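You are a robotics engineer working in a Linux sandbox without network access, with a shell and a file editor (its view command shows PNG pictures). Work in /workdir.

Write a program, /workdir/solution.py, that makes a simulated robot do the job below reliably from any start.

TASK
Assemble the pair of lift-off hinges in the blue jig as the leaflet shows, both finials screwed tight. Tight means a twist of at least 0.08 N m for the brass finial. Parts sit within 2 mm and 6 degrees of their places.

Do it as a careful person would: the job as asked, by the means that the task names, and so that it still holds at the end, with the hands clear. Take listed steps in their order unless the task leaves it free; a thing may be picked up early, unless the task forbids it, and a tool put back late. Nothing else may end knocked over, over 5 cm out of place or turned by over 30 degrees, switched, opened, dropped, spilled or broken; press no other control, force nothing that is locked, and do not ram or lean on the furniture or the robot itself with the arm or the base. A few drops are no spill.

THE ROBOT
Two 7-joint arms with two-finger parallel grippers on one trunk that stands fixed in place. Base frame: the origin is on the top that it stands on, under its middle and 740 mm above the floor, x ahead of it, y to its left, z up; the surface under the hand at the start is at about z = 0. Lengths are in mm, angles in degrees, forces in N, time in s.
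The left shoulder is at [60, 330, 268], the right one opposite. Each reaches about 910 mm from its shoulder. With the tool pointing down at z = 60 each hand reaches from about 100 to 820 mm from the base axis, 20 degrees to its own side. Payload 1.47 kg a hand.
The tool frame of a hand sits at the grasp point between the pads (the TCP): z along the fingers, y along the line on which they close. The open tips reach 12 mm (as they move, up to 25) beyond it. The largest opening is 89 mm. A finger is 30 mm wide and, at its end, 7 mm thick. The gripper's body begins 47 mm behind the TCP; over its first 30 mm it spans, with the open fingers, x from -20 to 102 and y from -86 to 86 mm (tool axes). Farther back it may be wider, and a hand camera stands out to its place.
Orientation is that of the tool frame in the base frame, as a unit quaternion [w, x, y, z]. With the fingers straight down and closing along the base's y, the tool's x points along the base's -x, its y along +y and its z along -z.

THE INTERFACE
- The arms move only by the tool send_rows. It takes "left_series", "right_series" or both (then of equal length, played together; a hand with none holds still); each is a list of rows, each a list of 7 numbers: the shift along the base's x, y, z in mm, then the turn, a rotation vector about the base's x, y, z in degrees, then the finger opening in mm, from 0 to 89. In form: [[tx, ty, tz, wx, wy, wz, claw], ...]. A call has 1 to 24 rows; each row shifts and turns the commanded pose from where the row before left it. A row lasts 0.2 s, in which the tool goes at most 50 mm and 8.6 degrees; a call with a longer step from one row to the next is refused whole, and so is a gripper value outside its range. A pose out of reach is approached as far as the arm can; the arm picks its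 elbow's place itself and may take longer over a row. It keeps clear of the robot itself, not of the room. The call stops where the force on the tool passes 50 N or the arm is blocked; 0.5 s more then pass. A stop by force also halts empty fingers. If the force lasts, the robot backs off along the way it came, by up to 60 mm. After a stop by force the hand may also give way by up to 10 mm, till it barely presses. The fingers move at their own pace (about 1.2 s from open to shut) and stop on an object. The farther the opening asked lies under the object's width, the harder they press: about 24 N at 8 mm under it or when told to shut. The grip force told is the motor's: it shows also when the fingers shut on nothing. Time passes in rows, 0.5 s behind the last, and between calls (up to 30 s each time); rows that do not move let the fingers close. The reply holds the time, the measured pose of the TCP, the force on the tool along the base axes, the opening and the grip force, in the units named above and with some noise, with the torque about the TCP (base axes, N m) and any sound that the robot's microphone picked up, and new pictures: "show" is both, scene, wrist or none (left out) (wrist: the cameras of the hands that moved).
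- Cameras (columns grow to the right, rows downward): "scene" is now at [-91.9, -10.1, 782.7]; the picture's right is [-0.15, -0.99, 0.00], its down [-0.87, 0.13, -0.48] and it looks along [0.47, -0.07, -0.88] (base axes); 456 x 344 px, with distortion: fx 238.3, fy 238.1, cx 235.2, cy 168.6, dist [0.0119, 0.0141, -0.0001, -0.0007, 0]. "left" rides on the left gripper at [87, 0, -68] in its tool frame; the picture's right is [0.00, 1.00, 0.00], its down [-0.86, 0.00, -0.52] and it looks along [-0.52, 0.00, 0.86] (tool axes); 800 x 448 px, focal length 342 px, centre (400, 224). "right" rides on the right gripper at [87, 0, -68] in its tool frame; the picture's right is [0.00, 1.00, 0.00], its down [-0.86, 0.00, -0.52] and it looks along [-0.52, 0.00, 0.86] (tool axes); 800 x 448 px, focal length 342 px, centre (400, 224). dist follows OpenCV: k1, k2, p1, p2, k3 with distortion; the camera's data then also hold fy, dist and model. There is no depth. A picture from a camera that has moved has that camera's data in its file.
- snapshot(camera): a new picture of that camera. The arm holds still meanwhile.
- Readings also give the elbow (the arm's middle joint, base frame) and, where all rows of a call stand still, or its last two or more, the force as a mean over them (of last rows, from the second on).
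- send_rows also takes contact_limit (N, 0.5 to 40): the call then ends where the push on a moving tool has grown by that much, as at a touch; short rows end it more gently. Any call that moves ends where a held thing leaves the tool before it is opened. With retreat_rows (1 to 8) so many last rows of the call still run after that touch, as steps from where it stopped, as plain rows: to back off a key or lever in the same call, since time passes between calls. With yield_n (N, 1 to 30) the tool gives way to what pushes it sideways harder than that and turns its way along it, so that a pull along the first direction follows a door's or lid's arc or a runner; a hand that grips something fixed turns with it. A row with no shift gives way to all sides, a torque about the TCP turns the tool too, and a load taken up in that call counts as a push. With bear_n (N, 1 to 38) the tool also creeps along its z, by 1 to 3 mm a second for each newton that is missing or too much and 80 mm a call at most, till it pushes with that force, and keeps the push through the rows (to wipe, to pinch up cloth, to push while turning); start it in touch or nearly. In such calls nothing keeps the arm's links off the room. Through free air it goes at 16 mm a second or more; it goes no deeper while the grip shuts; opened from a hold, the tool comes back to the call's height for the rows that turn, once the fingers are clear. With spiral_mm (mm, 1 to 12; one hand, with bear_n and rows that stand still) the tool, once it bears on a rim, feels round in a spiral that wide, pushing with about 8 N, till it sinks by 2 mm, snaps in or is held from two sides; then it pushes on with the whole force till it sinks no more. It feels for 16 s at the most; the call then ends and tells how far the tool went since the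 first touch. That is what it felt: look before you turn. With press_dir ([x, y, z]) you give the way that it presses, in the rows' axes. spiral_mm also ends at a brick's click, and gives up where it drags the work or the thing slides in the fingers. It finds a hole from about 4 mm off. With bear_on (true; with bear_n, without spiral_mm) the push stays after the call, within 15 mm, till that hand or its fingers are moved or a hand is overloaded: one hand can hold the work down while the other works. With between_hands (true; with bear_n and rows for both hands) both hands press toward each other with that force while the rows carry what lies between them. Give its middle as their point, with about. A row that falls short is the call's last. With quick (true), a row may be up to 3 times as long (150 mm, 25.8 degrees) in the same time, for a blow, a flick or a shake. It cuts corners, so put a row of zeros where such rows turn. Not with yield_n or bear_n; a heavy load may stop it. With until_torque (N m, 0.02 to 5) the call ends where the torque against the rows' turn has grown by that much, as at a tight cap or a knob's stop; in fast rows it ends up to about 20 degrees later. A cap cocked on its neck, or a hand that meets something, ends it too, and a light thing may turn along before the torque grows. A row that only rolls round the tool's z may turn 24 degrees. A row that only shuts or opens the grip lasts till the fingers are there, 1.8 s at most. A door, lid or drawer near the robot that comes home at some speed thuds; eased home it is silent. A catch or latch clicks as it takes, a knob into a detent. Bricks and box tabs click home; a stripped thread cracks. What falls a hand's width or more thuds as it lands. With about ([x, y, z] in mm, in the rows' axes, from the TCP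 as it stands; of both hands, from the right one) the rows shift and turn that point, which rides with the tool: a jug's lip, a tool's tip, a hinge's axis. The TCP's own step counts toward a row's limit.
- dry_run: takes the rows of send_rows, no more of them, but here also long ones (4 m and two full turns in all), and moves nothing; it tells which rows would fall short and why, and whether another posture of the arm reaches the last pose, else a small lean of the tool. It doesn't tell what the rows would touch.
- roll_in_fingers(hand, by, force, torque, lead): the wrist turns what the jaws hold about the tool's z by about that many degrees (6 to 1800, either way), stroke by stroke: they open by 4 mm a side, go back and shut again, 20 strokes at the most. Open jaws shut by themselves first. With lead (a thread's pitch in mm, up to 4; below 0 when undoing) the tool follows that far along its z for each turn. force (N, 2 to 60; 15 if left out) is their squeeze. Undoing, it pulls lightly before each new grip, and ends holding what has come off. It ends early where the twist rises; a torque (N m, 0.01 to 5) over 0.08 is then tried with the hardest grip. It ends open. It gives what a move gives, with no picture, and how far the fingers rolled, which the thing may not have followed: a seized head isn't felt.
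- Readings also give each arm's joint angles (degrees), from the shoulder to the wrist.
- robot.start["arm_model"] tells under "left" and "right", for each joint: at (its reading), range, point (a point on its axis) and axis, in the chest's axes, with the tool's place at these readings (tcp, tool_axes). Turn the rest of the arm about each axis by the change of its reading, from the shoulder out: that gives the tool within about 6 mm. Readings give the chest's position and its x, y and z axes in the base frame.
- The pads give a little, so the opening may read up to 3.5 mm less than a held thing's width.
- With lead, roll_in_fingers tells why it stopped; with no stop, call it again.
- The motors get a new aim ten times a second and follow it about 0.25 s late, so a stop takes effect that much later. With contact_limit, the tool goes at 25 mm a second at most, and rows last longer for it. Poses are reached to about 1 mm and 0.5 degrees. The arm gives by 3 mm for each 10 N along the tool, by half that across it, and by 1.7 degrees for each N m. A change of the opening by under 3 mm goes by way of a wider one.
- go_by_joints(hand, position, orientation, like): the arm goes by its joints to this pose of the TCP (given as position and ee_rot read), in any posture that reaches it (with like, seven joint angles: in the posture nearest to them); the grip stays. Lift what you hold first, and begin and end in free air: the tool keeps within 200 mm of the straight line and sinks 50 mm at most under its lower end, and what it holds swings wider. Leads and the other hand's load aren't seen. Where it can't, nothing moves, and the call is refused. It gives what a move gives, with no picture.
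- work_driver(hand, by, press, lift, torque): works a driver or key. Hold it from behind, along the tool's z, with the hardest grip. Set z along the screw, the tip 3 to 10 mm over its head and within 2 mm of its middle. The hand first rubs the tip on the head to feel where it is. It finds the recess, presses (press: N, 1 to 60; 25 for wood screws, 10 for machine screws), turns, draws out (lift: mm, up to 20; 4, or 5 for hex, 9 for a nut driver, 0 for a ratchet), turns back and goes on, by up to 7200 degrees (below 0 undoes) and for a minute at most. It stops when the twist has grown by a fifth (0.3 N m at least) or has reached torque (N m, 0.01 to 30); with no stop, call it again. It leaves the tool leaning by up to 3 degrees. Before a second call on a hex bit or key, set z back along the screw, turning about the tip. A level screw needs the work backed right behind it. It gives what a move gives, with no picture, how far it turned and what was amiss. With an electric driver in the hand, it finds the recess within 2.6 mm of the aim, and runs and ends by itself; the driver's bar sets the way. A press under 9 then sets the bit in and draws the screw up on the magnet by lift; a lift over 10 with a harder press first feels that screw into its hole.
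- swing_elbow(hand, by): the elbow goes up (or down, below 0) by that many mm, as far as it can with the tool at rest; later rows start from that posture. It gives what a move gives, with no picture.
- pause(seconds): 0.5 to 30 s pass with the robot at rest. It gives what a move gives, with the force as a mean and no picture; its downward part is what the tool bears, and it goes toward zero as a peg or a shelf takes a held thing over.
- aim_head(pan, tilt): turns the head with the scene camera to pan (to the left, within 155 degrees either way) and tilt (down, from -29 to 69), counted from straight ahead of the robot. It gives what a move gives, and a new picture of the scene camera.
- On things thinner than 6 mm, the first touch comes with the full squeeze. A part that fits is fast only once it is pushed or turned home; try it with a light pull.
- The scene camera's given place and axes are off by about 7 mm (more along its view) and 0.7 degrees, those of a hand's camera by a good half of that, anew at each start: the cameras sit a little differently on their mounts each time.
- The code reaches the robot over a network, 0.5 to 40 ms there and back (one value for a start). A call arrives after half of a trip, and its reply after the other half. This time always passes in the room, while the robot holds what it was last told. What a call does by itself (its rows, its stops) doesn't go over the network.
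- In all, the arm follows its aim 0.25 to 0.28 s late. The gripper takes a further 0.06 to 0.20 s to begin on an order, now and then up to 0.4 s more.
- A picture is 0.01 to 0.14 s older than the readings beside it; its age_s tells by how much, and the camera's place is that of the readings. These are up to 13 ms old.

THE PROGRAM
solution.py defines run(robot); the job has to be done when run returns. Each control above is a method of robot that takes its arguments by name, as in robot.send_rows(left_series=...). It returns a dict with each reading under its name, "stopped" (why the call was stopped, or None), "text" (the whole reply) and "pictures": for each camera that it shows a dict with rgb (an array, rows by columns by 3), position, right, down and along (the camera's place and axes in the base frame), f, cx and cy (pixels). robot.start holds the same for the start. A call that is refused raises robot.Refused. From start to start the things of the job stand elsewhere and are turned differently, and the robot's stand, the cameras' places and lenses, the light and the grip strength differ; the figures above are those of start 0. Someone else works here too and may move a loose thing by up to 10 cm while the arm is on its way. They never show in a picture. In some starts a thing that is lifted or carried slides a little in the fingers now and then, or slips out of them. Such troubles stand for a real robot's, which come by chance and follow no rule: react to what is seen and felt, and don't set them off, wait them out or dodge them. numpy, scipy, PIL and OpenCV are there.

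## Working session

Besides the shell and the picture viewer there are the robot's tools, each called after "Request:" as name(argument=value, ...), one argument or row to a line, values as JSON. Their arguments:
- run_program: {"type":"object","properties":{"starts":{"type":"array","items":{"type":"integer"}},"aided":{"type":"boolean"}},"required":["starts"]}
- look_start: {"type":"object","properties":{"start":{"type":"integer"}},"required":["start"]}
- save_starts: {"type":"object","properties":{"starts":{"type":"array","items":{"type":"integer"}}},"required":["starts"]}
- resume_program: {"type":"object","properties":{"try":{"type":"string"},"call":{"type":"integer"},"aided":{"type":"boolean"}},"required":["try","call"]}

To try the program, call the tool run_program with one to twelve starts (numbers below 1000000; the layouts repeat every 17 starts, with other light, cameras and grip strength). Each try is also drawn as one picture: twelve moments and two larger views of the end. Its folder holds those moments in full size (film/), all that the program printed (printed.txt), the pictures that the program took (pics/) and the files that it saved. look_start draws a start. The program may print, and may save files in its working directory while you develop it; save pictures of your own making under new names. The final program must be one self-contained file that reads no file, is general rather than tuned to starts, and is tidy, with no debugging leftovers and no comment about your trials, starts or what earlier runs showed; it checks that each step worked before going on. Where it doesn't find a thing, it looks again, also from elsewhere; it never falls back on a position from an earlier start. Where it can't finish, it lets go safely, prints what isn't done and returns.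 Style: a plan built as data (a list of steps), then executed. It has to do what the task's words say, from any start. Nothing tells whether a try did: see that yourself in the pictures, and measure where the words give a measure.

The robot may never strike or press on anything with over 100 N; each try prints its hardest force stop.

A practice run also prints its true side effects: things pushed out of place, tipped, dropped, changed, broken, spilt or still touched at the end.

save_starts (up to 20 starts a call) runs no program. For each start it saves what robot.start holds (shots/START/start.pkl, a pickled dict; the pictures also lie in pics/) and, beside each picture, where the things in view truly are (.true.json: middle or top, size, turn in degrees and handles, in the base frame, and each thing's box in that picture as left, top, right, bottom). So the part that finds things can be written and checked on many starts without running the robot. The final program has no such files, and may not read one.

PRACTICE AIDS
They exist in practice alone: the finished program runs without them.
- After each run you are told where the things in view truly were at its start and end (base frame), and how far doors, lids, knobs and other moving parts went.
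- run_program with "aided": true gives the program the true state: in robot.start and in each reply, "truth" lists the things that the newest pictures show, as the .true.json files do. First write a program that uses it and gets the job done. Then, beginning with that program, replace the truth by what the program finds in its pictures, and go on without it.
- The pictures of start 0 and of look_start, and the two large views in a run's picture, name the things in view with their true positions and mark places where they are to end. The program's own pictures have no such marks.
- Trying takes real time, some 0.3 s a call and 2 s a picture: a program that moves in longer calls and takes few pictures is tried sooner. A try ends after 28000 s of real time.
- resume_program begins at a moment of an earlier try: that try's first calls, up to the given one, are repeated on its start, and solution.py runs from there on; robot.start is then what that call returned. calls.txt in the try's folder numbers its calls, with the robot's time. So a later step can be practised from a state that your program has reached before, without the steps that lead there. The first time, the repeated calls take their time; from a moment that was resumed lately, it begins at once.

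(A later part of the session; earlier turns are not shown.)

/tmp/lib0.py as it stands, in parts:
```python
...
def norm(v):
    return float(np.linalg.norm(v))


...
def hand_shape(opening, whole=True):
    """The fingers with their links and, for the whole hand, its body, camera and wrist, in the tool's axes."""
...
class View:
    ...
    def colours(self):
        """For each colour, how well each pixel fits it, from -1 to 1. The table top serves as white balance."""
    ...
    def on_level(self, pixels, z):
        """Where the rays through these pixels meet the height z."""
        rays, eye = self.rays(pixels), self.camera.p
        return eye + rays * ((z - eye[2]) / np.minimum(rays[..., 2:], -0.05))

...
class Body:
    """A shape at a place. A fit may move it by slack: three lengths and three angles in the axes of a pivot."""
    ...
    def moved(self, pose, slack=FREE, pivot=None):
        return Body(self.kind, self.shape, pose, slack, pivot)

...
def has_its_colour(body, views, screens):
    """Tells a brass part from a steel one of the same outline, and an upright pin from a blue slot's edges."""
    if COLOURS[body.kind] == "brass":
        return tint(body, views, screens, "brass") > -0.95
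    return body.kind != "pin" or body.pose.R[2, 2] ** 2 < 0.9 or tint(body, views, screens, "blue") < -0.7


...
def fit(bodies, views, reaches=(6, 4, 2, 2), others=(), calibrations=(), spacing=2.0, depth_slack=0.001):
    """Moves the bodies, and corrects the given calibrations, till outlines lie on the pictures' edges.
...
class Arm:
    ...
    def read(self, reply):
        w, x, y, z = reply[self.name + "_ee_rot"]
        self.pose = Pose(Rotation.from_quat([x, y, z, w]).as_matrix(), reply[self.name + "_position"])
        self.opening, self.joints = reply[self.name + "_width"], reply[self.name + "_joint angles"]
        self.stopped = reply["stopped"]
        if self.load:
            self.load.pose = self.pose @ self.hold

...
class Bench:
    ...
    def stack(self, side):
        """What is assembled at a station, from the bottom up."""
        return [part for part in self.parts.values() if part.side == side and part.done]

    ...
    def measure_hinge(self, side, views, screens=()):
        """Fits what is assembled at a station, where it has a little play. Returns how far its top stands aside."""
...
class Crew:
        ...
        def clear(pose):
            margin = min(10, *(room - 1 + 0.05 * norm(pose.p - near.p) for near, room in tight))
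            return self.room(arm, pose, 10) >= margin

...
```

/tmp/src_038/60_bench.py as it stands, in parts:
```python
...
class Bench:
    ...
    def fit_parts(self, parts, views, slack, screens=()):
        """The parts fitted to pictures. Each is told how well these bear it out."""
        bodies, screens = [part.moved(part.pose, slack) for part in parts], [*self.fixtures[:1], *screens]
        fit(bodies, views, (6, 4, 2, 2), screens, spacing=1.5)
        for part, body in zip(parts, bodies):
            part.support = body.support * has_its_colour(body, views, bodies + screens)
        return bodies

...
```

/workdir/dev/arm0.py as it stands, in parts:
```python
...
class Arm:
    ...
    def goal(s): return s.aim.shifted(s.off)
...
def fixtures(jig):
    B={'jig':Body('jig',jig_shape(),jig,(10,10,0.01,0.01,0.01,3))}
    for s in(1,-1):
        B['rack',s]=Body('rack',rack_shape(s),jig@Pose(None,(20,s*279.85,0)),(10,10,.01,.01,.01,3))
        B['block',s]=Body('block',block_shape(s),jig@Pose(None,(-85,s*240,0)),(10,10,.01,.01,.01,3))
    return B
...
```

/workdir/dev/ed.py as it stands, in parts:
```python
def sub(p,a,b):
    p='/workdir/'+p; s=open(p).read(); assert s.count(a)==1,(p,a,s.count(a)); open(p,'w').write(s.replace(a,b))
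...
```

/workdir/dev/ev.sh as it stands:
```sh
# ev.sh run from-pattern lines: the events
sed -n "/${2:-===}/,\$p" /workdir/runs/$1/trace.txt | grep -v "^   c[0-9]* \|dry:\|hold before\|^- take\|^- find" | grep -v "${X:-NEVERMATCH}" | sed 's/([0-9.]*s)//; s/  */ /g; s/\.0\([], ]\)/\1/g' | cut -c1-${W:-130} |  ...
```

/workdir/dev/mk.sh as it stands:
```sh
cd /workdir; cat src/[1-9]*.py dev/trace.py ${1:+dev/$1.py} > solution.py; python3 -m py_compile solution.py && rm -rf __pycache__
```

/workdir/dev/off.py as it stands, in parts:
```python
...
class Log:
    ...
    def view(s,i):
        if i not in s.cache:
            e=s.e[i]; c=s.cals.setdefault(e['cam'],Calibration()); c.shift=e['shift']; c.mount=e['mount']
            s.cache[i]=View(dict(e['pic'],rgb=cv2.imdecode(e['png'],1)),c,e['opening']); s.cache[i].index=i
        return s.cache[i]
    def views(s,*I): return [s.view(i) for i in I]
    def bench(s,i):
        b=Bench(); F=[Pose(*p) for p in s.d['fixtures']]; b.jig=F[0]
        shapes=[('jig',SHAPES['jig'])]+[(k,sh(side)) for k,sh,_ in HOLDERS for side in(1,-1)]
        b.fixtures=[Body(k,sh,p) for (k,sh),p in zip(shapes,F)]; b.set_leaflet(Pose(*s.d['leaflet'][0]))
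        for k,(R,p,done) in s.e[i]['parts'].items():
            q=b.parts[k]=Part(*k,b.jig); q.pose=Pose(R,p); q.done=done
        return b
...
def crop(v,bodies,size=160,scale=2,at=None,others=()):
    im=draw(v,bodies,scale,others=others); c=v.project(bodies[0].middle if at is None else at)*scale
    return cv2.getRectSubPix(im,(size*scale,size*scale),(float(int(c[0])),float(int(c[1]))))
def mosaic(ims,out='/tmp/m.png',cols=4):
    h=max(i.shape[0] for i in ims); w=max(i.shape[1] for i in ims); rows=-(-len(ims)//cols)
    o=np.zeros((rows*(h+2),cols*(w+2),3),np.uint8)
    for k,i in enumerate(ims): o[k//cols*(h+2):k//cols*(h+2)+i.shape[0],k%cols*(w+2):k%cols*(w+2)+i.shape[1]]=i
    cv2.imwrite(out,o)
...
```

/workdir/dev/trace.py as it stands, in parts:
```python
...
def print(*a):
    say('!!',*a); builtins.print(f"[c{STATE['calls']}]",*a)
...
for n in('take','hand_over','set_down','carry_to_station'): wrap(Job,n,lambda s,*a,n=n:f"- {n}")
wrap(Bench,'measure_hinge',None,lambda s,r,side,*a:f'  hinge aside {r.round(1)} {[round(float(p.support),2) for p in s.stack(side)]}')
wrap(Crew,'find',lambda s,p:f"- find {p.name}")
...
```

```bash
cd /workdir && export OMP_NUM_THREADS=1 OPENBLAS_NUM_THREADS=1 && cat runs/03[169]*/trace.txt | grep "hinge aside" | tr -d '[],' | awk '{d=sqrt($3*$3+$4*$4); h[int(d*2)]++} END{for(i=0;i<8;i++) printf "%.1f:%d ",i/2,h[i]; print ""}'; grep -c "" /dev/null; grep "hinge aside\|^===\|  jig" runs/039_start93/trace.txt | sed 's/  */ /g; s/([0-9.]*s)//' | cut -c1-110 | sed -n '1,2p;7,44p' | tr '\n' ';' | sed 's/hinge aside//g; s/real [0-9]*//g'; cat > /tmp/t2.py <<'E'
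import sys; sys.path.insert(0,'/workdir/dev')
from off import *
ims=[]
L=Log('039_start93')
for i in (62,64,65,66,67):
    b=L.bench(i); v=L.view(i); S=[b.parts[k,1] for k in ('frame leaf','ring')+(('door leaf',) if i>63 else ('pin',))]
    ims.append(crop(v,[p.moved(p.goal) for p in S],200,2,at=b.parts['ring',1].goal.p+(0,0,10)))
mosaic(ims,cols=3)
E
python3 /tmp/t2.py
```

```text
0.0:500 0.5:375 1.0:85 1.5:34 2.0:2 2.5:4 3.0:0 3.5:0 
0
=== survey [] #0 c0 ; jig [329.7 -70.1 0. ] r[ 0. -0. -0.] [0.85, 0.78, 0.74, 0.87, 0.85] [ 1.78 1.69 0.99 -0.27 -0.23 0.14] [ 0.87;=== seat ['left frame leaf'] #0 c131 ;  [0. 0. 0.] [] ;  [0. 0. 0.] [] ;  [0. 0. 0.] [] ;=== seat ['right frame leaf'] #0 c157 ;  [0. 0. 0.] [] ;  [0. 0. 0.] [] ;  [0. 0. 0.] [] ;=== seat ['left pin'] #0 c182 ;  [-0.2 -0.2 0. ] [0.76] ;  [-0.1 0.6 0. ] [0.73] ;  [-0.1 0.7 0. ] [0.79] ;=== seat ['right pin'] #0 c207 ;  [-0.4 0.5 0. ] [0.77] ;  [-0.4 -0. 0. ] [0.76] ;  [-0.3 -0.2 0. ] [0.78] ;=== seat ['left ring'] #0 c232 ;  [0.1 0.5 0. ] [0.75, 0.73] ;  [0.1 0.5 0. ] [0.75, 0.73] ;  [0.9 0.6 0. ] [0.8, 0.74] ;=== seat ['right ring'] #0 c257 ;  [ 0.3 -0.3 0. ] [0.78, 0.84] ;  [ 0.4 -0.4 0. ] [0.78, 0.84] ;  [ 0.2 0. -0. ] [0.8, 0.79] ;=== seat ['left door leaf'] #0 c283 ;  [ 1.4 0.6 -0. ] [0.83, 0.55, 0.71] ;  [ 1.4 0.6 -0. ] [0.53, 0.56, 0.66] ;  [2.8 0.5 0. ] [0.49, 0.0, 0.0] ;  [2.8 0.5 0. ] [0.4, 0.0, 0.43] ;=== seat ['left door leaf'] #1 c345 ;  [2.8 0.5 0. ] [0.33, 0.0, 0.51] ;=== seat ['right door leaf'] #0 c355 ;  [ 0.6 -0.1 -0. ] [0.68, 0.7, 0.72] ;  [ 0.6 -0.2 -0. ] [0.68, 0.7, 0.79] ;  [ 0.3 -0.1 0. ] [0.67, 0.0, 0.0] ;=== screw ['left finial'] #0 c403 ;  [-1.6 1. -0. ] [0.73, 0.0, 0.0, 0.47] ;  [-2.3 1.3 0. ] [0.69, 0.0, 0.0, 0.47] ;
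```

View /tmp/m.png

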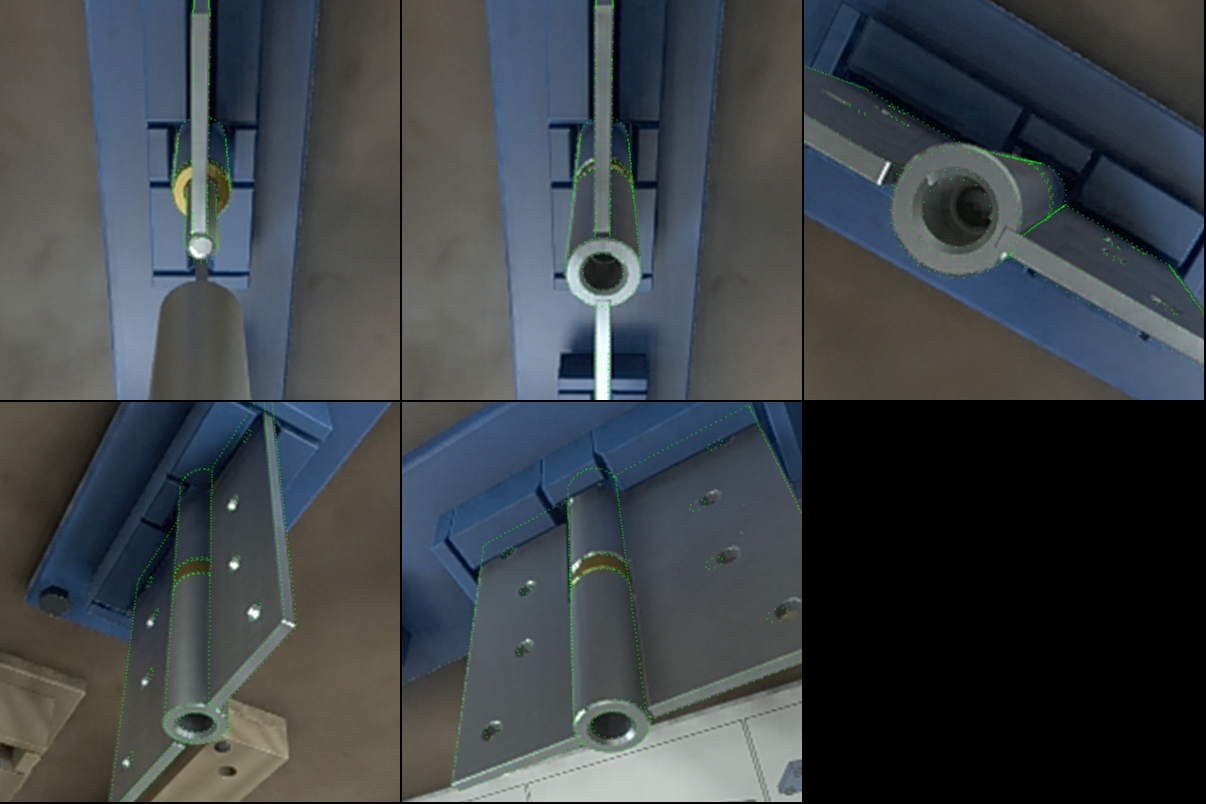

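```bash
cd /workdir && export OMP_NUM_THREADS=1 OPENBLAS_NUM_THREADS=1 && cat > /tmp/t6.py <<'E'
import sys,re; sys.path.insert(0,'/workdir/dev')
from off import *
old=Bench.fit_parts
def new(self, parts, views, slack, screens=()):
    screens = [*self.fixtures[:1], *screens]
    trials = [[part.moved(part.pose, slack) for part in parts], [part.moved(part.goal, slack) for part in parts]]
    for bodies in trials:
        fit(bodies, views, (6, 4, 2, 2), screens, spacing=1.5)
    bodies = [max(pair, key=lambda body: body.support) for pair in zip(*trials)]
    for part, body in zip(parts, bodies):
        part.support = body.support * has_its_colour(body, views, bodies + screens)
    return bodies
n=0; D=[]
for d in sorted(glob.glob('/workdir/runs/03[69]_*'))[int(sys.argv[1])::2]:
    T=open(d+'/trace.txt').read().split('\n'); L=Log(os.path.basename(d)); key=None; last=None; fresh=False
    for l in T:
        m=re.match(r"=== (seat|screw) \['(left|right) (.*)'\]",l)
        if m: key=(m[3],1 if m[2]=='left' else -1)
        if l.startswith('- carry_to_station'): fresh=True
        m=re.search(r' view (\d+)$',l)
        if m and fresh:
            fresh=False; i=int(m[1]); R=[]
            if key[0]=='frame leaf': continue
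            for f in (old,new):
                Bench.fit_parts=f; b=L.bench(i); V=L.views(i); hand=Body('hand',hand_shape(round(V[0].opening),False),V[0].tool)
                for _ in range(2): a=b.measure_hinge(key[1],V,[b.parts[key],hand])
                R.append((a[:2],[round(float(p.support),2) for p in b.stack(key[1])]))
            D.append(norm(R[0][0]-R[1][0]))
            if D[-1]>0.5 or norm(R[1][0])>1.6: print(d[-11:].replace('_start',':'),key[0][:4],i,*[f'{a.round(1)} {s}' for a,s in R])
            L.cache.clear()
print(len(D),np.percentile(D,[50,90,97]))
E
(python3 /tmp/t6.py 0 > /tmp/a0 2>&1 & python3 /tmp/t6.py 1 > /tmp/a1 2>&1; wait); cat /tmp/a0 /tmp/a1 | sed "s/, /,/g; s/  */ /g"
```

```text
036:84 door 71 [0.8 0.8] [0.7,0.5,0.71] [ 0.5 -0.3] [0.71,0.54,0.69]
036:84 fini 76 [0.1 1.9] [0.61,0.0,0.0,0.68] [0.1 1.9] [0.63,0.0,0.0,0.68]
036:88 door 64 [0. 1.5] [0.74,0.57,0.7] [-0. 0.] [0.74,0.53,0.71]
036:90 ring 38 [0.1 1.2] [0.77,0.77] [-0. 0.] [0.77,0.81]
039:94 door 72 [-0.1 0. ] [0.72,0.75,0.7] [-0. -0.5] [0.72,0.82,0.79]
100 [0.02 0.19 0.57]
036:87 door 76 [-0.4 0.5] [0.79,0.79,0.75] [-0.4 -0.1] [0.8,0.82,0.71]
39:103 fini 86 [0.4 1.8] [0.8,0.0,0.0,0.86] [0.4 1.8] [0.8,0.0,0.0,0.86]
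039:93 ring 47 [0.1 0.5] [0.75,0.73] [ 0.1 -0. ] [0.74,0.77]
039:93 door 62 [1.4 0.6] [0.53,0.55,0.66] [0.3 0.5] [0.82,0.82,0.75]
039:93 fini 83 [-2.4 1.4] [0.7,0.0,0.0,0.5] [0.8 0.1] [0.82,0.0,0.0,0.76]
99 [0.01 0.19 0.57]
```

```bash
cd /workdir && python3 - <<'E'
import sys; sys.path.insert(0,'/workdir/dev')
from ed import *
sub('src/60_bench.py','''        """The parts fitted to pictures. Each is told how well these bear it out."""
        bodies, screens = [part.moved(part.pose, slack) for part in parts], [*self.fixtures[:1], *screens]
        fit(bodies, views, (6, 4, 2, 2), screens, spacing=1.5)
''','''        """Assembled parts fitted from where they were and from their places. Each is told its better fit's support."""
        pairs = [(part.moved(part.pose, slack), part.moved(part.goal, slack)) for part in parts]
        screens = [*self.fixtures[:1], *screens]
        for bodies in zip(*pairs):
            fit(bodies, views, (6, 4, 2, 2), screens, spacing=1.5)
        bodies = [max(pair, key=lambda body: body.support) for pair in pairs]
''')
E
python3 dev/lint.py; X="spot\|unw\|judge" sh dev/ev.sh 039_start103 "seat \['left frame leaf'\] #0" 24;  L=$(grep -n "does not enter" runs/039_start103/trace.txt | head -1 | cut -d: -f1); sed -n "$((L-9)),$((L))p" runs/039_start103/trace.txt | sed 's/  */ /g; s/ j\[[^]]*\]//' | cut -c1-150
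```

```text
unused ['run']
undefined set()
=== seat ['left frame leaf'] #0 c135 real 661
 approach left use 0 cost 0 open 24 stroke None room 8 
 clasp left use 0 cost 0.00 hold [29. 0. 96.5] r[ 0. 180. -0.]
 hold after [26.8 -0.1 96.3] r[ 0.1 179.8 -0. ] [27] sup 0.86 mid [300.3 220.9 58.3] tilt 0.2 
- carry_to_station
 hinge aside [0. 0. 0.] [] 
 drift frame leaf 28 27 0.18
 hold after [26.8 -0. 96.3] r[ 0.1 179.8 -0.1] [28] sup 0.91 mid [278.7 66.7 108.2] tilt 0.2 
 hinge aside [0. 0. 0.] [] 
 drift frame leaf 29 28 0.05
 short 13.6 off [ 0.4 0.1 13.6] 
!! seat: the left frame leaf does not enter
=== seat ['left frame leaf'] #1 c157 real 678
- carry_to_station
 hinge aside [0. 0. 0.] [] 
- side view
 side view 31 from [ 182. -114. 125.] 
 hold after [26.9 0.1 95.9] r[ 1.2 179.8 -0.4] [32, 31] sup 0.75 mid [279.1 65.6 108.4] tilt 0.6 
 hinge aside [0. 0. 0.] [] 
 drift frame leaf 33 32 0.04
 short 0.7 off [0.2 0.9 0.7] 
 hinge aside [0. 0. 0.] [] 
=== seat ['right frame leaf'] #0 c176 real 694
 approach right use 0 cost 0 open 24 stroke None room 8 
 hinge aside [0. 0. 0.] [] (0.0s)
 c152 l t269.6 n3 p[278.6 73.1 140.7] y90 l0 e[-0.5 0.2 -0.5] F[0.3, -0.5, -0.8] w2.5 7 
 c153 l t270.5 n2 p[279.6 72.8 131.7] y90 l0 e[ 0.5 -0.1 0.5] F[0.6, -0.5, -0.9] w2.5 7 
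 c154 l t271.2 n1 p[279. 72.5 127.8] y90 l1 e[-0.1 -0.4 0.6] F[-0.3, -0.2, -1.5] w2.5 7 
 c155 view 29
 drift frame leaf 29 28 0.05
 c156 l t273.4 n6 p[279.5 73. 119.8] y90 l0 e[0.4 0.1 3.6] F[0.4, 2.1, 0.4] w2.5 10 TOUCH 
 short 13.6 off [ 0.4 0.1 13.6] (0.1s)
 c157 l t275.5 n8 p[279.6 72.6 155.2] y90 l0 e[ 0.1 -0.4 0.4] F[0.0, 0.2, -1.6] w2.5 20 
!! seat: the left frame leaf does not enter
```

```bash
cd /workdir && sed -n "/seat \['left door leaf'\] #0/,/seat \['right door/p" runs/039_start100/trace.txt | grep -v "^   c[0-9]* \|spot\|judge\|hold \|hinge\|unw" | sed 's/([0-9.]*s)//; s/  */ /g' | cut -c1-130 | awk '/dry:/{n++; if(n>3) next} !/dry:/{n=0} {print}' | head -30
```

```text
=== seat ['left door leaf'] #0 c204 real 404
- take
 approach left use 1 cost 0.1 open 44 stroke None room 8.0 
- hand_over
- carry_to_station
 drift door leaf 52 50 0.26
 drift door leaf 53 52 0.06
 short 0.4 off [0.2 0.3 0.4] 
=== seat ['right door leaf'] #0 c253 real 455
```

```bash
cd /workdir && sed -n "/seat \['right door leaf'\] #0/,/screw \['left/p" runs/039_start100/trace.txt | grep -v "^   c[0-9]* \|spot\|judge\|hold \|hinge\|unw" | sed 's/([0-9.]*s)//; s/  */ /g' | cut -c1-130 | awk '/dry:/{n++; if(n>2) next} !/dry:/{n=0} {print}' | head -36; grep -h -B1 "no arm finds" runs/03[69]*/trace.txt | grep -v "no arm\|^--" | sed 's/([0-9.]*s)//; s/  */ /g' | cut -c1-100
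```

```text
=== seat ['right door leaf'] #0 c253 real 455
- take
 dry: row 13: the arm would meet the robot's body; short by 10.0 mm and 0.0 degrees; another posture of the arm reac
 dry: row 12: joint 2, 7 at its end; short by 11.0 mm and 16.0 degrees; another posture of the arm reaches the last 
!! seat: no arm finds a way there
=== seat ['right door leaf'] #1 c264 real 464
- find right door leaf
 recognise True door leaf mid [ 215.4 -322.6 5.2] tilt 89.7 az -142 
- take
 dry: row 13: the arm would meet the robot's body; short by 10.0 mm and 0.0 degrees; another posture of the arm reac
 dry: row 12: joint 2, 7 at its end; short by 11.0 mm and 16.0 degrees; another posture of the arm reaches the last 
!! seat: no arm finds a way there
=== seat ['right door leaf'] #2 c285 real 488
 recognise True door leaf mid [ 215.2 -322.4 5.1] tilt 89.5 az -142 
 recognise True finial mid [440.3 131.2 13.5] tilt 0.1 az -106 
 recognise True finial mid [254. -48.3 12.9] tilt 0.1 az -15 
- take
 dry: row 11: the arm would meet the robot's body; short by 7.0 mm and 3.0 degrees; no clear posture reaches the las
 dry: row 11: the arm would meet the robot's body; short by 7.0 mm and 3.0 degrees; no clear posture reaches the las
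 approach right use 3 cost 3.4 open 65 stroke None room 6.2 
- set_down
- find right door leaf
 recognise True door leaf mid [ 479.9 -345.2 5.6] tilt 89.9 az -142 
- take
 approach right use 1 cost 0.3 open 44 stroke None room 8.0 
- hand_over
- carry_to_station
 drift door leaf 81 79 0.13
 drift door leaf 82 81 0.04
 short 1.6 off [0.3 0.3 1.6] 
=== screw ['left finial'] #0 c434 real 746
 dry: row 10: joint 2, 7 at its end; short by 9.0 mm and 7.0 degrees; no clear posture reaches the l
- carry_to_station
 dry: row 12: joint 1, 7 at its end; short by 1.0 mm and 24.0 degrees; another posture of the arm re
 dry: row 12: joint 1, 7 at its end; short by 1.0 mm and 24.0 degrees; another posture of the arm re
 dry: row 20: the arm would meet the other arm; short by 23.0 mm and 0.0 degrees; no clear posture r
 dry: row 10: joint 2, 7 at its end; short by 5.0 mm and 3.0 degrees; no clear posture reaches the l
 dry: row 12: joint 1, 7 at its end; short by 1.0 mm and 24.0 degrees; another posture of the arm re
 dry: row 12: joint 1, 7 at its end; short by 1.0 mm and 24.0 degrees; another posture of the arm re
- hand_over
```

```bash
cd /workdir && rm -rf /tmp/src_039 && cp -r src /tmp/src_039 && sh dev/mk.sh x4
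```

```text
(no output)
```

Request:
run_program(
  starts=[80,81,82,83,84,85,86,88],
)

```text
start 80: the program ran to its end; ended at 1733 s after 931 calls; force stops 0; side effects: none; picture: runs/040_start80/film.png
truly, at the start (base frame, mm): frame leaf middle [300.0, 269.0, 58.0], turned 90.0 degrees; door leaf middle [177.0, 164.0, 5.0], turned -127.0 degrees; frame leaf middle [300.0, -209.0, 58.0], turned -90.0 degrees; door leaf middle [373.0, -298.0, 7.0], turned -146.0 degrees; brass finial middle [343.0, -6.0, 13.0], turned -83.0 degrees; leaflet middle [524.0, 87.0, 133.0], turned -83.0 degrees; black bridge plate middle [350.0, 620.0, 21.0], turned -90.0 degrees
truly, at the end (base frame, mm): frame leaf middle [280.0, 117.0, 60.0], turned 91.0 degrees; brass bearing ring middle [280.0, 96.0, 60.0], turned 0.0 degrees; door leaf middle [280.0, 80.0, 60.0], turned -89.0 degrees; frame leaf middle [280.0, -57.0, 60.0], turned -90.0 degrees; brass bearing ring middle [280.0, -36.0, 60.0], turned 8.0 degrees; door leaf middle [280.0, -20.0, 60.0], turned 91.0 degrees; brass finial middle [280.0, 96.0, 118.0], turned -164.0 degrees; brass finial middle [280.0, -36.0, 118.0], turned -56.0 degrees; grooved roller middle [260.0, 560.0, 9.0], turned -90.0 degrees; black bridge plate middle [350.0, 620.0, 21.0], turned -90.0 degrees; grooved roller middle [192.0, 595.0, 9.0], turned -90.0 degrees; grooved roller middle [260.0, 630.0, 9.0], turned -90.0 degrees; grooved roller middle [192.0, 665.0, 9.0], turned -90.0 degrees; grooved roller middle [260.0, 700.0, 9.0], turned -90.0 degrees; guide pillar middle [135.0, -670.0, 54.0], turned -90.0 degrees; hole punch middle [85.0, -670.0, 29.0], turned -90.0 degrees
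[c95] seat: the left frame leaf has slipped out of the left hand
[c114] seat: the fingers met something on their way to the left frame leaf
[c332] seat: the right pin has slipped out of the right hand
[c411] seat: the left ring has slipped out of the left hand
[c457] seat: the left ring is not where it was
[c594] seat: the left door leaf has slipped out of the right hand
[c767] screw: the right finial is not where it was
[c822] screw: the left arm fell short of its aim
[c860] screw: the right finial has slipped out of the left hand
calls 931 pictures 184 real 1895 cpu 459

start 81: the program ran to its end; ended at 1398 s after 843 calls; force stops 0; side effects: none; picture: runs/040_start81/film.png
truly, at the start (base frame, mm): frame leaf middle [350.0, 219.0, 58.0], turned 90.0 degrees; door leaf middle [179.0, 159.0, 5.0], turned -168.0 degrees; frame leaf middle [350.0, -259.0, 58.0], turned -90.0 degrees; door leaf middle [284.0, -172.0, 10.0], turned -111.0 degrees; brass finial middle [417.0, 135.0, 13.0], turned -82.0 degrees; brass finial middle [414.0, -256.0, 13.0], turned -50.0 degrees; leaflet middle [577.0, 55.0, 133.0], turned -96.0 degrees; grooved roller middle [310.0, 510.0, 9.0], turned -90.0 degrees; black bridge plate middle [400.0, 570.0, 21.0], turned -90.0 degrees
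truly, at the end (base frame, mm): frame leaf middle [330.0, 67.0, 60.0], turned 90.0 degrees; brass bearing ring middle [330.0, 46.0, 60.0], turned 80.0 degrees; door leaf middle [330.0, 30.0, 60.0], turned -89.0 degrees; frame leaf middle [330.0, -107.0, 60.0], turned -90.0 degrees; brass bearing ring middle [330.0, -86.0, 60.0], turned -68.0 degrees; door leaf middle [330.0, -71.0, 60.0], turned 91.0 degrees; brass finial middle [329.0, 46.0, 118.0], turned 102.0 degrees; brass finial middle [330.0, -87.0, 118.0], turned -141.0 degrees; grooved roller middle [310.0, 510.0, 9.0], turned -90.0 degrees; grooved roller middle [242.0, 545.0, 9.0], turned -90.0 degrees; grooved roller middle [310.0, 580.0, 9.0], turned -90.0 degrees; black bridge plate middle [400.0, 570.0, 21.0], turned -90.0 degrees; grooved roller middle [242.0, 615.0, 9.0], turned -90.0 degrees; guide pillar middle [185.0, -720.0, 54.0], turned -90.0 degrees; grooved roller middle [310.0, 650.0, 9.0], turned -90.0 degrees; hole punch middle [135.0, -720.0, 29.0], turned -90.0 degrees
[c93] seat: the left frame leaf has slipped out of the left hand
[c191] seat: the left pin has slipped out of the left hand
[c301] seat: the left ring has slipped out of the left hand
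[c376] seat: the left door leaf has slipped out of the left hand
[c429] seat: the left door leaf has slipped out of the right hand
[c691] screw: the left finial has slipped out of the left hand
calls 843 pictures 165 real 1443 cpu 249

start 82: the program ran to its end; ended at 1603 s after 970 calls; force stops 0; side effects: none; picture: runs/040_start82/film.png
truly, at the start (base frame, mm): frame leaf middle [300.0, 169.0, 58.0], turned 90.0 degrees; steel pivot pin middle [195.0, 125.0, 46.0], turned -90.0 degrees; door leaf middle [360.0, 171.0, 5.0], turned 6.0 degrees; frame leaf middle [300.0, -309.0, 58.0], turned -90.0 degrees; steel pivot pin middle [195.0, -265.0, 46.0], turned -90.0 degrees; door leaf middle [354.0, -468.0, 9.0], turned -131.0 degrees; brass finial middle [247.0, -91.0, 23.0], turned 115.0 degrees; brass finial middle [209.0, -44.0, 13.0], turned 45.0 degrees; leaflet middle [481.0, -165.0, 133.0], turned -94.0 degrees
truly, at the end (base frame, mm): frame leaf middle [280.0, 17.0, 60.0], turned 90.0 degrees; door leaf middle [280.0, -20.0, 60.0], turned -89.0 degrees; frame leaf middle [280.0, -157.0, 60.0], turned -90.0 degrees; door leaf middle [280.0, -121.0, 60.0], turned 91.0 degrees; brass finial middle [280.0, -137.0, 118.0], turned 107.0 degrees; brass finial middle [280.0, -4.0, 118.0], turned -149.0 degrees; grooved roller middle [260.0, 460.0, 9.0], turned -90.0 degrees; black bridge plate middle [350.0, 520.0, 21.0], turned -90.0 degrees; grooved roller middle [260.0, 530.0, 9.0], turned -90.0 degrees; grooved roller middle [260.0, 600.0, 9.0], turned -90.0 degrees; guide pillar middle [135.0, -770.0, 54.0], turned -90.0 degrees; hole punch middle [85.0, -770.0, 29.0], turned -90.0 degrees; guide pillar middle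 [135.0, -830.0, 54.0], turned -90.0 degrees
[c64] seat: the left frame leaf has slipped out of the left hand
[c281] seat: the right pin has slipped out of the right hand
[c353] seat: the left ring has slipped out of the left hand
[c502] seat: the right door leaf has slipped out of the right hand
[c555] seat: the right door leaf has slipped out of the left hand
[c675] seat: no arm finds a way there
[c799] screw: the right finial has slipped out of the right hand
calls 970 pictures 183 real 1568 cpu 312

start 83: the program ran to its end; ended at 3633 s after 2401 calls; force stops 0; side effects: none; picture: runs/040_start83/film.png
truly, at the start (base frame, mm): frame leaf middle [350.0, 269.0, 58.0], turned 90.0 degrees; steel pivot pin middle [245.0, 225.0, 46.0], turned -90.0 degrees; door leaf middle [453.0, 381.0, 5.0], turned -110.0 degrees; frame leaf middle [350.0, -209.0, 58.0], turned -90.0 degrees; door leaf middle [215.0, -323.0, 5.0], turned -52.0 degrees; brass finial middle [440.0, 131.0, 13.0], turned -67.0 degrees; leaflet middle [595.0, 1.0, 133.0], turned -92.0 degrees
truly, at the end (base frame, mm): frame leaf middle [330.0, 117.0, 60.0], turned 90.0 degrees; door leaf middle [330.0, 80.0, 60.0], turned -90.0 degrees; frame leaf middle [330.0, -57.0, 60.0], turned -91.0 degrees; door leaf middle [330.0, -20.0, 60.0], turned 90.0 degrees; brass finial middle [330.0, 96.0, 118.0], turned 85.0 degrees; grooved roller middle [310.0, 560.0, 9.0], turned -90.0 degrees; grooved roller middle [242.0, 595.0, 9.0], turned -90.0 degrees; grooved roller middle [310.0, 630.0, 9.0], turned -90.0 degrees; black bridge plate middle [400.0, 620.0, 21.0], turned -90.0 degrees; grooved roller middle [242.0, 665.0, 9.0], turned -90.0 degrees; guide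 pillar middle [185.0, -670.0, 54.0], turned -90.0 degrees; grooved roller middle [310.0, 700.0, 9.0], turned -90.0 degrees; hole punch middle [135.0, -670.0, 29.0], turned -90.0 degrees; guide pillar middle [185.0, -730.0, 54.0], turned -90.0 degrees
[c89] seat: the right frame leaf has slipped out of the right hand
[c166] seat: the right pin has slipped out of the right hand
[c280] seat: the right ring has slipped out of the right hand
[c353] seat: the right ring has slipped out of the right hand
[c484] seat: the fingers did not shut on the right door leaf as they should
[c536] seat: the right door leaf has slipped out of the left hand
[c620] seat: the right door leaf has slipped out of the right hand
[c730] screw: the right finial has slipped out of the right hand
[c759] screw: the right finial has slipped out of the right hand
[c1019] screw: the right finial is nowhere to be seen
[c1233] screw: the right finial is nowhere to be seen
[c1450] screw: the right finial is nowhere to be seen
[c1708] screw: the right finial is nowhere to be seen
[c1924] screw: the right finial is nowhere to be seen
[c2140] screw: the right finial is nowhere to be seen
[c2399] screw: the right finial is nowhere to be seen
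[c2401] Not done: screw right finial, check left finial, check right finial
calls 2401 pictures 586 real 2699 cpu 454

start 84: the program ran to its end; ended at 3852 s after 2201 calls; force stops 0; side effects: lift pin on the floor; picture: runs/040_start84/film.png
truly, at the start (base frame, mm): frame leaf middle [350.0, 219.0, 58.0], turned 90.0 degrees; door leaf middle [438.0, 327.0, 5.0], turned 118.0 degrees; frame leaf middle [350.0, -259.0, 58.0], turned -90.0 degrees; door leaf middle [366.0, -411.0, 9.0], turned 111.0 degrees; brass finial middle [387.0, -284.0, 13.0], turned 10.0 degrees; leaflet middle [568.0, -120.0, 133.0], turned -91.0 degrees; grooved roller middle [310.0, 510.0, 9.0], turned -90.0 degrees; black bridge plate middle [400.0, 570.0, 21.0], turned -90.0 degrees; grooved roller middle [242.0, 545.0, 9.0], turned -90.0 degrees
truly, at the end (base frame, mm): frame leaf middle [330.0, 67.0, 60.0], turned 91.0 degrees; brass bearing ring middle [253.0, 204.0, 27.0], turned -83.0 degrees; door leaf middle [438.0, 327.0, 5.0], turned 118.0 degrees; frame leaf middle [330.0, -107.0, 60.0], turned -90.0 degrees; door leaf middle [478.0, -423.0, 5.0], turned -129.0 degrees; brass finial middle [243.0, 326.0, 13.0], turned 165.0 degrees; grooved roller middle [310.0, 510.0, 9.0], turned -90.0 degrees; grooved roller middle [242.0, 545.0, 9.0], turned -90.0 degrees; grooved roller middle [310.0, 580.0, 9.0], turned -90.0 degrees; black bridge plate middle [400.0, 570.0, 21.0], turned -90.0 degrees; grooved roller middle [242.0, 615.0, 9.0], turned -90.0 degrees; guide pillar middle [185.0, -720.0, 54.0], turned -90.0 degrees; grooved roller middle [310.0, 650.0, 9.0], turned -90.0 degrees; hole punch middle [135.0, -720.0, 29.0],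 turned -90.0 degrees; guide pillar middle [185.0, -780.0, 54.0], turned -90.0 degrees; black thumb screw middle [83.0, -735.0, 28.0], turned -90.0 degrees
[c93] seat: the left frame leaf has slipped out of the left hand
[c112] seat: the fingers met something on their way to the left frame leaf
[c174] seat: the fingers met something on their way to the left frame leaf
[c224] seat: the left frame leaf has slipped out of the left hand
[c368] seat: the left pin has slipped out of the left hand
[c585] seat: the left pin is nowhere to be seen
[c827] seat: the left pin is nowhere to be seen
[c1045] seat: the left pin is nowhere to be seen
[c1263] seat: the left pin is nowhere to be seen
[c1508] seat: the left pin is nowhere to be seen
[c1722] seat: the left pin is nowhere to be seen
[c1944] seat: the left pin is nowhere to be seen
[c2199] seat: the left pin is nowhere to be seen
[c2201] Not done: seat left pin, seat right pin, seat left ring, seat right ring, seat left door leaf, seat right door leaf, screw left finial, screw right finial, check left finial, check right finial
calls 2201 pictures 580 real 3424 cpu 1164

start 85: the program ran to its end; ended at 2755 s after 1702 calls; force stops 0; side effects: lift pin on the floor; picture: runs/040_start85/film.png
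truly, at the start (base frame, mm): frame leaf middle [350.0, 169.0, 58.0], turned 90.0 degrees; steel pivot pin middle [245.0, 125.0, 46.0], turned -90.0 degrees; door leaf middle [271.0, 269.0, 7.0], turned 69.0 degrees; frame leaf middle [350.0, -309.0, 58.0], turned -90.0 degrees; steel pivot pin middle [245.0, -265.0, 46.0], turned -90.0 degrees; door leaf middle [373.0, -471.0, 5.0], turned -67.0 degrees; brass finial middle [408.0, 295.0, 13.0], turned -129.0 degrees; brass finial middle [446.0, -269.0, 13.0], turned 63.0 degrees; leaflet middle [590.0, -154.0, 133.0], turned -95.0 degrees; grooved roller middle [310.0, 460.0, 9.0], turned -90.0 degrees; black bridge plate middle [400.0, 520.0, 21.0], turned -90.0 degrees
truly, at the end (base frame, mm): frame leaf middle [330.0, 17.0, 60.0], turned 90.0 degrees; brass bearing ring middle [237.0, 155.0, 27.0], turned -97.0 degrees; door leaf middle [271.0, 269.0, 7.0], turned 69.0 degrees; frame leaf middle [330.0, -157.0, 60.0], turned -90.0 degrees; steel pivot pin middle [245.0, -265.0, 46.0], turned -90.0 degrees; door leaf middle [373.0, -471.0, 5.0], turned -67.0 degrees; brass finial middle [408.0, 295.0, 13.0], turned -129.0 degrees; grooved roller middle [310.0, 460.0, 9.0], turned -90.0 degrees; grooved roller middle [242.0, 495.0, 9.0], turned -90.0 degrees; grooved roller middle [310.0, 530.0, 9.0], turned -90.0 degrees; black bridge plate middle [400.0, 520.0, 21.0], turned -90.0 degrees; grooved roller middle [242.0, 565.0, 9.0], turned -90.0 degrees; grooved roller middle [310.0, 600.0, 9.0], turned -90.0 degrees; guide pillar middle [185.0, -770.0, 54.0], turned -90.0 degrees; hole punch middle [135.0, -770.0, 29.0], turned -90.0 degrees; guide pillar middle [185.0, -830.0, 54.0], turned -90.0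 degrees
[c64] seat: the left frame leaf has slipped out of the left hand
[c93] seat: the left frame leaf has slid in the left hand
[c155] seat: the left pin has slipped out of the left hand
[c181] seat: the left pin has slipped out of the left hand
[c444] seat: the left pin is nowhere to be seen
[c673] seat: the left pin is nowhere to be seen
[c894] seat: the left pin is nowhere to be seen
[c1160] seat: the left pin is nowhere to be seen
[c1233] seat: no arm finds a way there
[c1448] seat: the left pin is nowhere to be seen
[c1700] seat: the left pin is nowhere to be seen
[c1702] Not done: seat left pin, seat right pin, seat left ring, seat right ring, seat left door leaf, seat right door leaf, screw left finial, screw right finial, check left finial, check right finial
calls 1702 pictures 464 real 2438 cpu 660

start 86: the program ran to its end; ended at 1770 s after 992 calls; force stops 0; side effects: none; picture: runs/040_start86/film.png
truly, at the start (base frame, mm): frame leaf middle [300.0, 219.0, 58.0], turned 90.0 degrees; steel pivot pin middle [195.0, 175.0, 46.0], turned -90.0 degrees; door leaf middle [368.0, 160.0, 5.0], turned 28.0 degrees; frame leaf middle [300.0, -259.0, 58.0], turned -90.0 degrees; steel pivot pin middle [195.0, -215.0, 46.0], turned -90.0 degrees; door leaf middle [364.0, -393.0, 8.0], turned 58.0 degrees; brass finial middle [259.0, 332.0, 8.0], turned -92.0 degrees; brass finial middle [385.0, -366.0, 13.0], turned -16.0 degrees; leaflet middle [545.0, -12.0, 133.0], turned -85.0 degrees; black bridge plate middle [350.0, 570.0, 21.0], turned -90.0 degrees; grooved roller middle [260.0, 510.0, 9.0], turned -90.0 degrees; grooved roller middle [260.0, 580.0, 9.0], turned -90.0 degrees
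truly, at the end (base frame, mm): frame leaf middle [280.0, 67.0, 60.0], turned 90.0 degrees; brass bearing ring middle [280.0, 46.0, 60.0], turned -127.0 degrees; door leaf middle [280.0, 30.0, 60.0], turned -91.0 degrees; frame leaf middle [280.0, -107.0, 60.0], turned -90.0 degrees; brass bearing ring middle [280.0, -87.0, 60.0], turned -71.0 degrees; door leaf middle [280.0, -71.0, 60.0], turned 89.0 degrees; brass finial middle [280.0, 46.0, 118.0], turned -97.0 degrees; brass finial middle [279.0, -87.0, 118.0], turned 147.0 degrees; grooved roller middle [260.0, 510.0, 9.0], turned -90.0 degrees; black bridge plate middle [350.0, 570.0, 21.0], turned -90.0 degrees; grooved roller middle [260.0, 580.0, 9.0], turned -90.0 degrees; grooved roller middle [192.0, 615.0, 9.0], turned -90.0 degrees; grooved roller middle [260.0, 650.0, 9.0], turned -90.0 degrees; guide pillar middle [135.0, -720.0, 54.0], turned -90.0 degrees; hole punch middle [85.0, -720.0, 29.0], turned -90.0 degrees; guide pillar middle [135.0, -780.0, 54.0], turned -90.0 degrees
[c58] make_room: the left finial has slipped out of the left hand
[c201] seat: the right frame leaf has slipped out of the right hand
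[c326] seat: the right pin has slipped out of the right hand
[c453] seat: the left ring has slipped out of the left hand
[c603] seat: the right door leaf has slipped out of the left hand
[c736] screw: the left finial has slipped out of the left hand
[c793] screw: the left finial has slipped out of the left hand
calls 992 pictures 192 real 1930 cpu 474

start 88: the program ran to its end; ended at 1903 s after 1087 calls; force stops 0; side effects: none; picture: runs/040_start88/film.png
truly, at the start (base frame, mm): frame leaf middle [300.0, 169.0, 58.0], turned 90.0 degrees; door leaf middle [305.0, 72.0, 18.0], turned 102.0 degrees; frame leaf middle [300.0, -309.0, 58.0], turned -90.0 degrees; door leaf middle [356.0, -178.0, 8.0], turned -120.0 degrees; brass finial middle [358.0, -55.0, 13.0], turned -140.0 degrees; brass finial middle [381.0, -281.0, 13.0], turned 69.0 degrees; leaflet middle [536.0, -124.0, 133.0], turned -86.0 degrees
truly, at the end (base frame, mm): frame leaf middle [280.0, 17.0, 60.0], turned 90.0 degrees; brass bearing ring middle [280.0, -4.0, 60.0], turned -139.0 degrees; door leaf middle [280.0, -20.0, 60.0], turned -89.0 degrees; frame leaf middle [280.0, -157.0, 60.0], turned -89.0 degrees; brass bearing ring middle [280.0, -136.0, 60.0], turned -5.0 degrees; door leaf middle [280.0, -120.0, 60.0], turned 91.0 degrees; brass finial middle [280.0, -4.0, 118.0], turned -111.0 degrees; brass finial middle [280.0, -136.0, 118.0], turned -16.0 degrees; grooved roller middle [260.0, 460.0, 9.0], turned -90.0 degrees; black bridge plate middle [350.0, 520.0, 21.0], turned -90.0 degrees; grooved roller middle [260.0, 530.0, 9.0], turned -90.0 degrees; grooved roller middle [260.0, 600.0, 9.0], turned -90.0 degrees; guide pillar middle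 [135.0, -770.0, 54.0], turned -90.0 degrees; hole punch middle [85.0, -770.0, 29.0], turned -90.0 degrees; guide pillar middle [135.0, -830.0, 54.0], turned -90.0 degrees
[c97] seat: the left frame leaf has slipped out of the left hand
[c301] seat: the right pin has slipped out of the right hand
[c334] seat: the fingers met something on their way to the right pin
[c460] seat: the left ring has slipped out of the left hand
[c560] seat: the left door leaf has slipped out of the left hand
[c807] screw: the left finial is not where it was
[c930] screw: the right finial has slipped out of the right hand
calls 1087 pictures 221 real 1938 cpu 441
```

```bash
cd /workdir && for s in 80 81 82 83 84 85 86 88; do awk -v s=$s '/@@@ dropped/{d=1} /clasp/{c=$0} /^- /{st=$0} /^   c[0-9]* [lr] /{row=$0} / lost:/{ if(!d){print s": "st" |"c; print "     "row; print "     "$0}; d=0}' runs/040_start$s/trace.txt | sed 's/([0-9.]*s)//; s/  */ /g; s/ j\[[^]]*\]//; s/ e\[[^]]*\]//' | cut -c1-135; done
```

```text
81: - take | clasp left use 1 cost 0.10 hold [ 25. -23.8 14.9] r[-62.2 -73.5 62.1]
 c376 l t524.1 n1 p[176.1 133.6 59.8] y101 l0 F[0.4, 0.7, 0.1] w51.1 
 lost: opening 0.0 of 31.1 stopped in row 7 (left hand): the held thing left the tool; the commanded pose is now the 
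82: - take | clasp right use 1 cost 0.00 hold [ 25. -24.1 19.6] r[-69.3 -69.3 69.3]
 c502 r t723.0 n1 p[ 369.2 -491.5 58.7] y222 l8 F[0.4, 0.8, 0.2] w50.6 
 lost: opening 0.2 of 30.9 stopped in row 7 (right hand): the held thing left the tool; the commanded pose is now the
83: - set_down | clasp right use 3 cost 2.27 hold [-10.7 0. 24. ] r[-126.7 127.7 -0.1]
 c353 r t598.4 n1 p[192.5 -41.3 102.5] y168 l0 F[-0.1, 0.5, -0.6] w36.1 
 lost: opening 0.0 of 15.9 stopped in row 23 (right hand): the held thing left the tool; the commanded pose is now th
83: - take | clasp right use 1 cost 0.18 hold [ 25. -23.8 16.8] r[-62.5 -73.3 62.5]
 c620 r t986.8 n1 p[193.9 78.8 57.7] y98 l0 F[-0.3, -0.5, 0.4] w51.3 
 lost: opening 0.0 of 31.2 stopped in row 7 (right hand): the held thing left the tool; the commanded pose is now the
83: - take | clasp right use 0 cost 0.00 hold [ 0. 0. 34.] r[ -0. 180. 0.]
 c730 r t1228.1 n1 p[254.2 -47.5 68.4] y90 l0 F[0.1, 0.5, -0.1] w36.9 
 lost: opening 0.0 of 16.8 stopped in row 7 (right hand): the held thing left the tool; the commanded pose is now the
84: - set_down | clasp left use 3 cost 3.95 hold [ -5.5 -20.5 9.6] r[83.3 67.4 74.4]
 c224 l t443.4 n1 p[312.4 180.5 105.4] y61 l8 F[0.3, 0.3, -0.1] w76.9 
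 lost: opening 19.3 of 56.7 stopped in row 3 (left hand): the held thing left the tool; the commanded pose is now the 
85: - hand_over | clasp left use 1 cost 0.10 hold [ 8. 0. 21.4] r[-69.3 -69.3 69.3]
 c181 l t266.8 n1 p[325.2 71.6 193.8] y173 l26 F[0.1, -0.5, -0.2] w27.9 
 lost: opening 0.3 of 8.0 stopped in row 17 (left hand): the held thing left the tool; the commanded pose is now the
86: - take | clasp left use 3 cost 1.55 hold [21.7 0.6 16.3] r[ 64.6 -61.9 -71.4]
 c58 l t94.3 n1 p[252.6 330. 61.9] y179 l8 F[1.1, 0.2, 0.3] w36.8 
 lost: opening 0.3 of 16.7 stopped in row 7 (left hand): the held thing left the tool; the commanded pose is now the 
86: - carry_to_station | clasp right use 0 cost 0.30 hold [12.1 0. 81.6] r[ 0. -168. -0.]
 c326 r t565.3 n1 p[ 236.6 -154.3 210.6] y146 l7 F[0.4, 0.7, 0.5] w28.0 
 lost: opening 0.2 of 8.2 
86: - set_down | clasp left use 2 cost 1.23 hold [ 0.3 -0. 36.9] r[-110.4 -110.4 29.6]
 c793 l t1295.9 n1 p[144.7 -52.6 159.3] y83 l29 F[-0.8, 0.0, 0.3] w36.8 
 lost: opening 0.0 of 17.0 stopped in row 10 (left hand): the held thing left the tool; the commanded pose is now the
```

```bash
cd /workdir && X="spot\|judge\|unw\|hinge" sh dev/ev.sh 040_start83 "dropping right finial" 22; echo; X="spot\|judge\|unw\|hinge" sh dev/ev.sh 040_start85 "dropping left pin" 18; echo; X="spot\|judge\|unw\|hinge" sh dev/ev.sh 040_start84 "dropping left pin" 9
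```

```text
@@@ dropping right finial at row 9 of 12
@@@ dropped finial mid [312.7 -40.2 163.6] tilt 0.2 az 38 sup 0.00 merit 0.00
 lost: opening 0.1 of 16.7 
!! screw: the right finial has slipped out of the right hand
=== screw ['right finial'] #2 c759 real 1368
 recognise False finial mid [312.7 -40.2 10. ] tilt 0.2 az 38 
 recognise False finial mid [312.7 -40.2 10. ] tilt 0.2 az 38 
!! screw: the right finial is nowhere to be seen
=== screw ['right finial'] #3 c1019 real 1572
 recognise False finial mid [312.7 -40.2 10. ] tilt 0.2 az 38 
!! screw: the right finial is nowhere to be seen
=== screw ['right finial'] #4 c1233 real 1748
 recognise False finial mid [312.7 -40.2 10. ] tilt 0.2 az 38 
!! screw: the right finial is nowhere to be seen
=== screw ['right finial'] #5 c1450 real 1910
 recognise False finial mid [312.7 -40.2 10. ] tilt 0.2 az 38 
 recognise False finial mid [312.7 -40.2 10. ] tilt 0.2 az 38 
!! screw: the right finial is nowhere to be seen
=== screw ['right finial'] #6 c1708 real 2105
 recognise False finial mid [312.7 -40.2 10. ] tilt 0.2 az 38 
!! screw: the right finial is nowhere to be seen
=== screw ['right finial'] #7 c1924 real 2278

@@@ dropping left pin at row 3 of 11
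@@@ dropped pin mid [245.5 125.3 167. ] tilt 0.3 az 88 sup 0.00 merit 0.00
 lost: opening 0 of 7.8 
!! seat: the left pin has slipped out of the left hand
=== seat ['left pin'] #1 c155 real 350
 recognise True pin mid [255.5 159.8 27.9] tilt 90 az 94 
 approach left use 1 cost 0.1 open 25 stroke None room 2.1 
 clasp left use 1 cost 0.10 hold [ 8. 0. 21.4] r[-69.3 -69.3 69.3]
- hand_over
 lost: opening 0.3 of 8 stopped in row 17 (left hand): the held thing left the tool; the commanded pose is now the
!! seat: the left pin has slipped out of the left hand
=== seat ['left pin'] #2 c181 real 429
 recognise True ring mid [236.7 154.7 26.6] tilt 0.1 az 161 
 recognise True ring mid [ 247.1 -302.4 27. ] tilt 0 az -125 
 recognise True door leaf mid [270.7 269.2 7.9] tilt 85.3 az -20 
 recognise True door leaf mid [ 373.5 -470.7 5.6] tilt 89.5 az -158 
 recognise True finial mid [407.7 295.2 13.7] tilt 0.1 az -162 
 recognise True finial mid [ 446.2 -268.5 13.6] tilt 0.1 az 144 

@@@ dropping left pin at row 7 of 13
@@@ dropped pin mid [286.5 112.5 166.3] tilt 0.2 az -44 sup 0.00 merit 0.00
 lost: opening 0 of 8.2 
!! seat: the left pin has slipped out of the left hand
=== seat ['left pin'] #1 c368 real 1162
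 recognise False pin mid [286.6 112.4 10. ] tilt 0.1 az -60 
 recognise False pin mid [292.2 -89.9 35.4] tilt 158.3 az 105 
!! seat: the left pin is nowhere to be seen
=== seat ['left pin'] #2 c585 real 1498
```

```bash
cd /workdir && export OMP_NUM_THREADS=1 OPENBLAS_NUM_THREADS=1 && A=$(sed -n '/dropping right finial/,$p' runs/040_start83/trace.txt | grep -m1 -o "view [0-9]*" | cut -d' ' -f2); echo $A; sed -n '/dropping right finial/,/#3 c/p' runs/040_start83/trace.txt | grep "spot" | sed 's/  */ /g' | cut -c1-130 | head -14; cat > /tmp/t7.py <<E
import sys; sys.path.insert(0,'/workdir/dev')
from off import *
L=Log('040_start83'); H=collections.defaultdict(list)
for i in range($A,$A+70):
    v=L.view(i); b=L.bench(i); m=(v.colours['brass']>0.5).astype(np.uint8)
    n,lab,st,c=cv2.connectedComponentsWithStats(m)
    for k in range(1,n):
        if st[k,4]>=12:
            p=v.on_level(c[k][None],9)[0]; H[tuple((p[:2]/25).round().astype(int)*25)].append((i,int(st[k,4])))
    L.cache.clear()
for k,v in sorted(H.items(),key=lambda kv:-len(kv[1]))[:10]: print([int(a) for a in k],len(v),v[:6])
E
python3 /tmp/t7.py
```

```text
151
 spot [ 0. 56. 25.] [184, 185, 186] finial mid [ 1. 49.3 13.3] tilt 180.0 az -81 sup 0.40 merit 0.08
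[-25, 50] 10 [(155, 28), (169, 37), (170, 27), (180, 37), (184, 161), (185, 163)]
[325, 25] 3 [(154, 419), (164, 126), (169, 383)]
[0, 50] 3 [(154, 36), (193, 39), (195, 35)]
[225, 975] 3 [(179, 81), (188, 58), (194, 101)]
[225, 850] 3 [(193, 592), (194, 165), (211, 463)]
[325, 75] 2 [(155, 397), (170, 376)]
[350, 200] 2 [(160, 677), (175, 756)]
[325, 175] 2 [(161, 553), (176, 539)]
[325, 150] 2 [(179, 47), (218, 586)]
[225, 825] 2 [(179, 100), (188, 64)]
```

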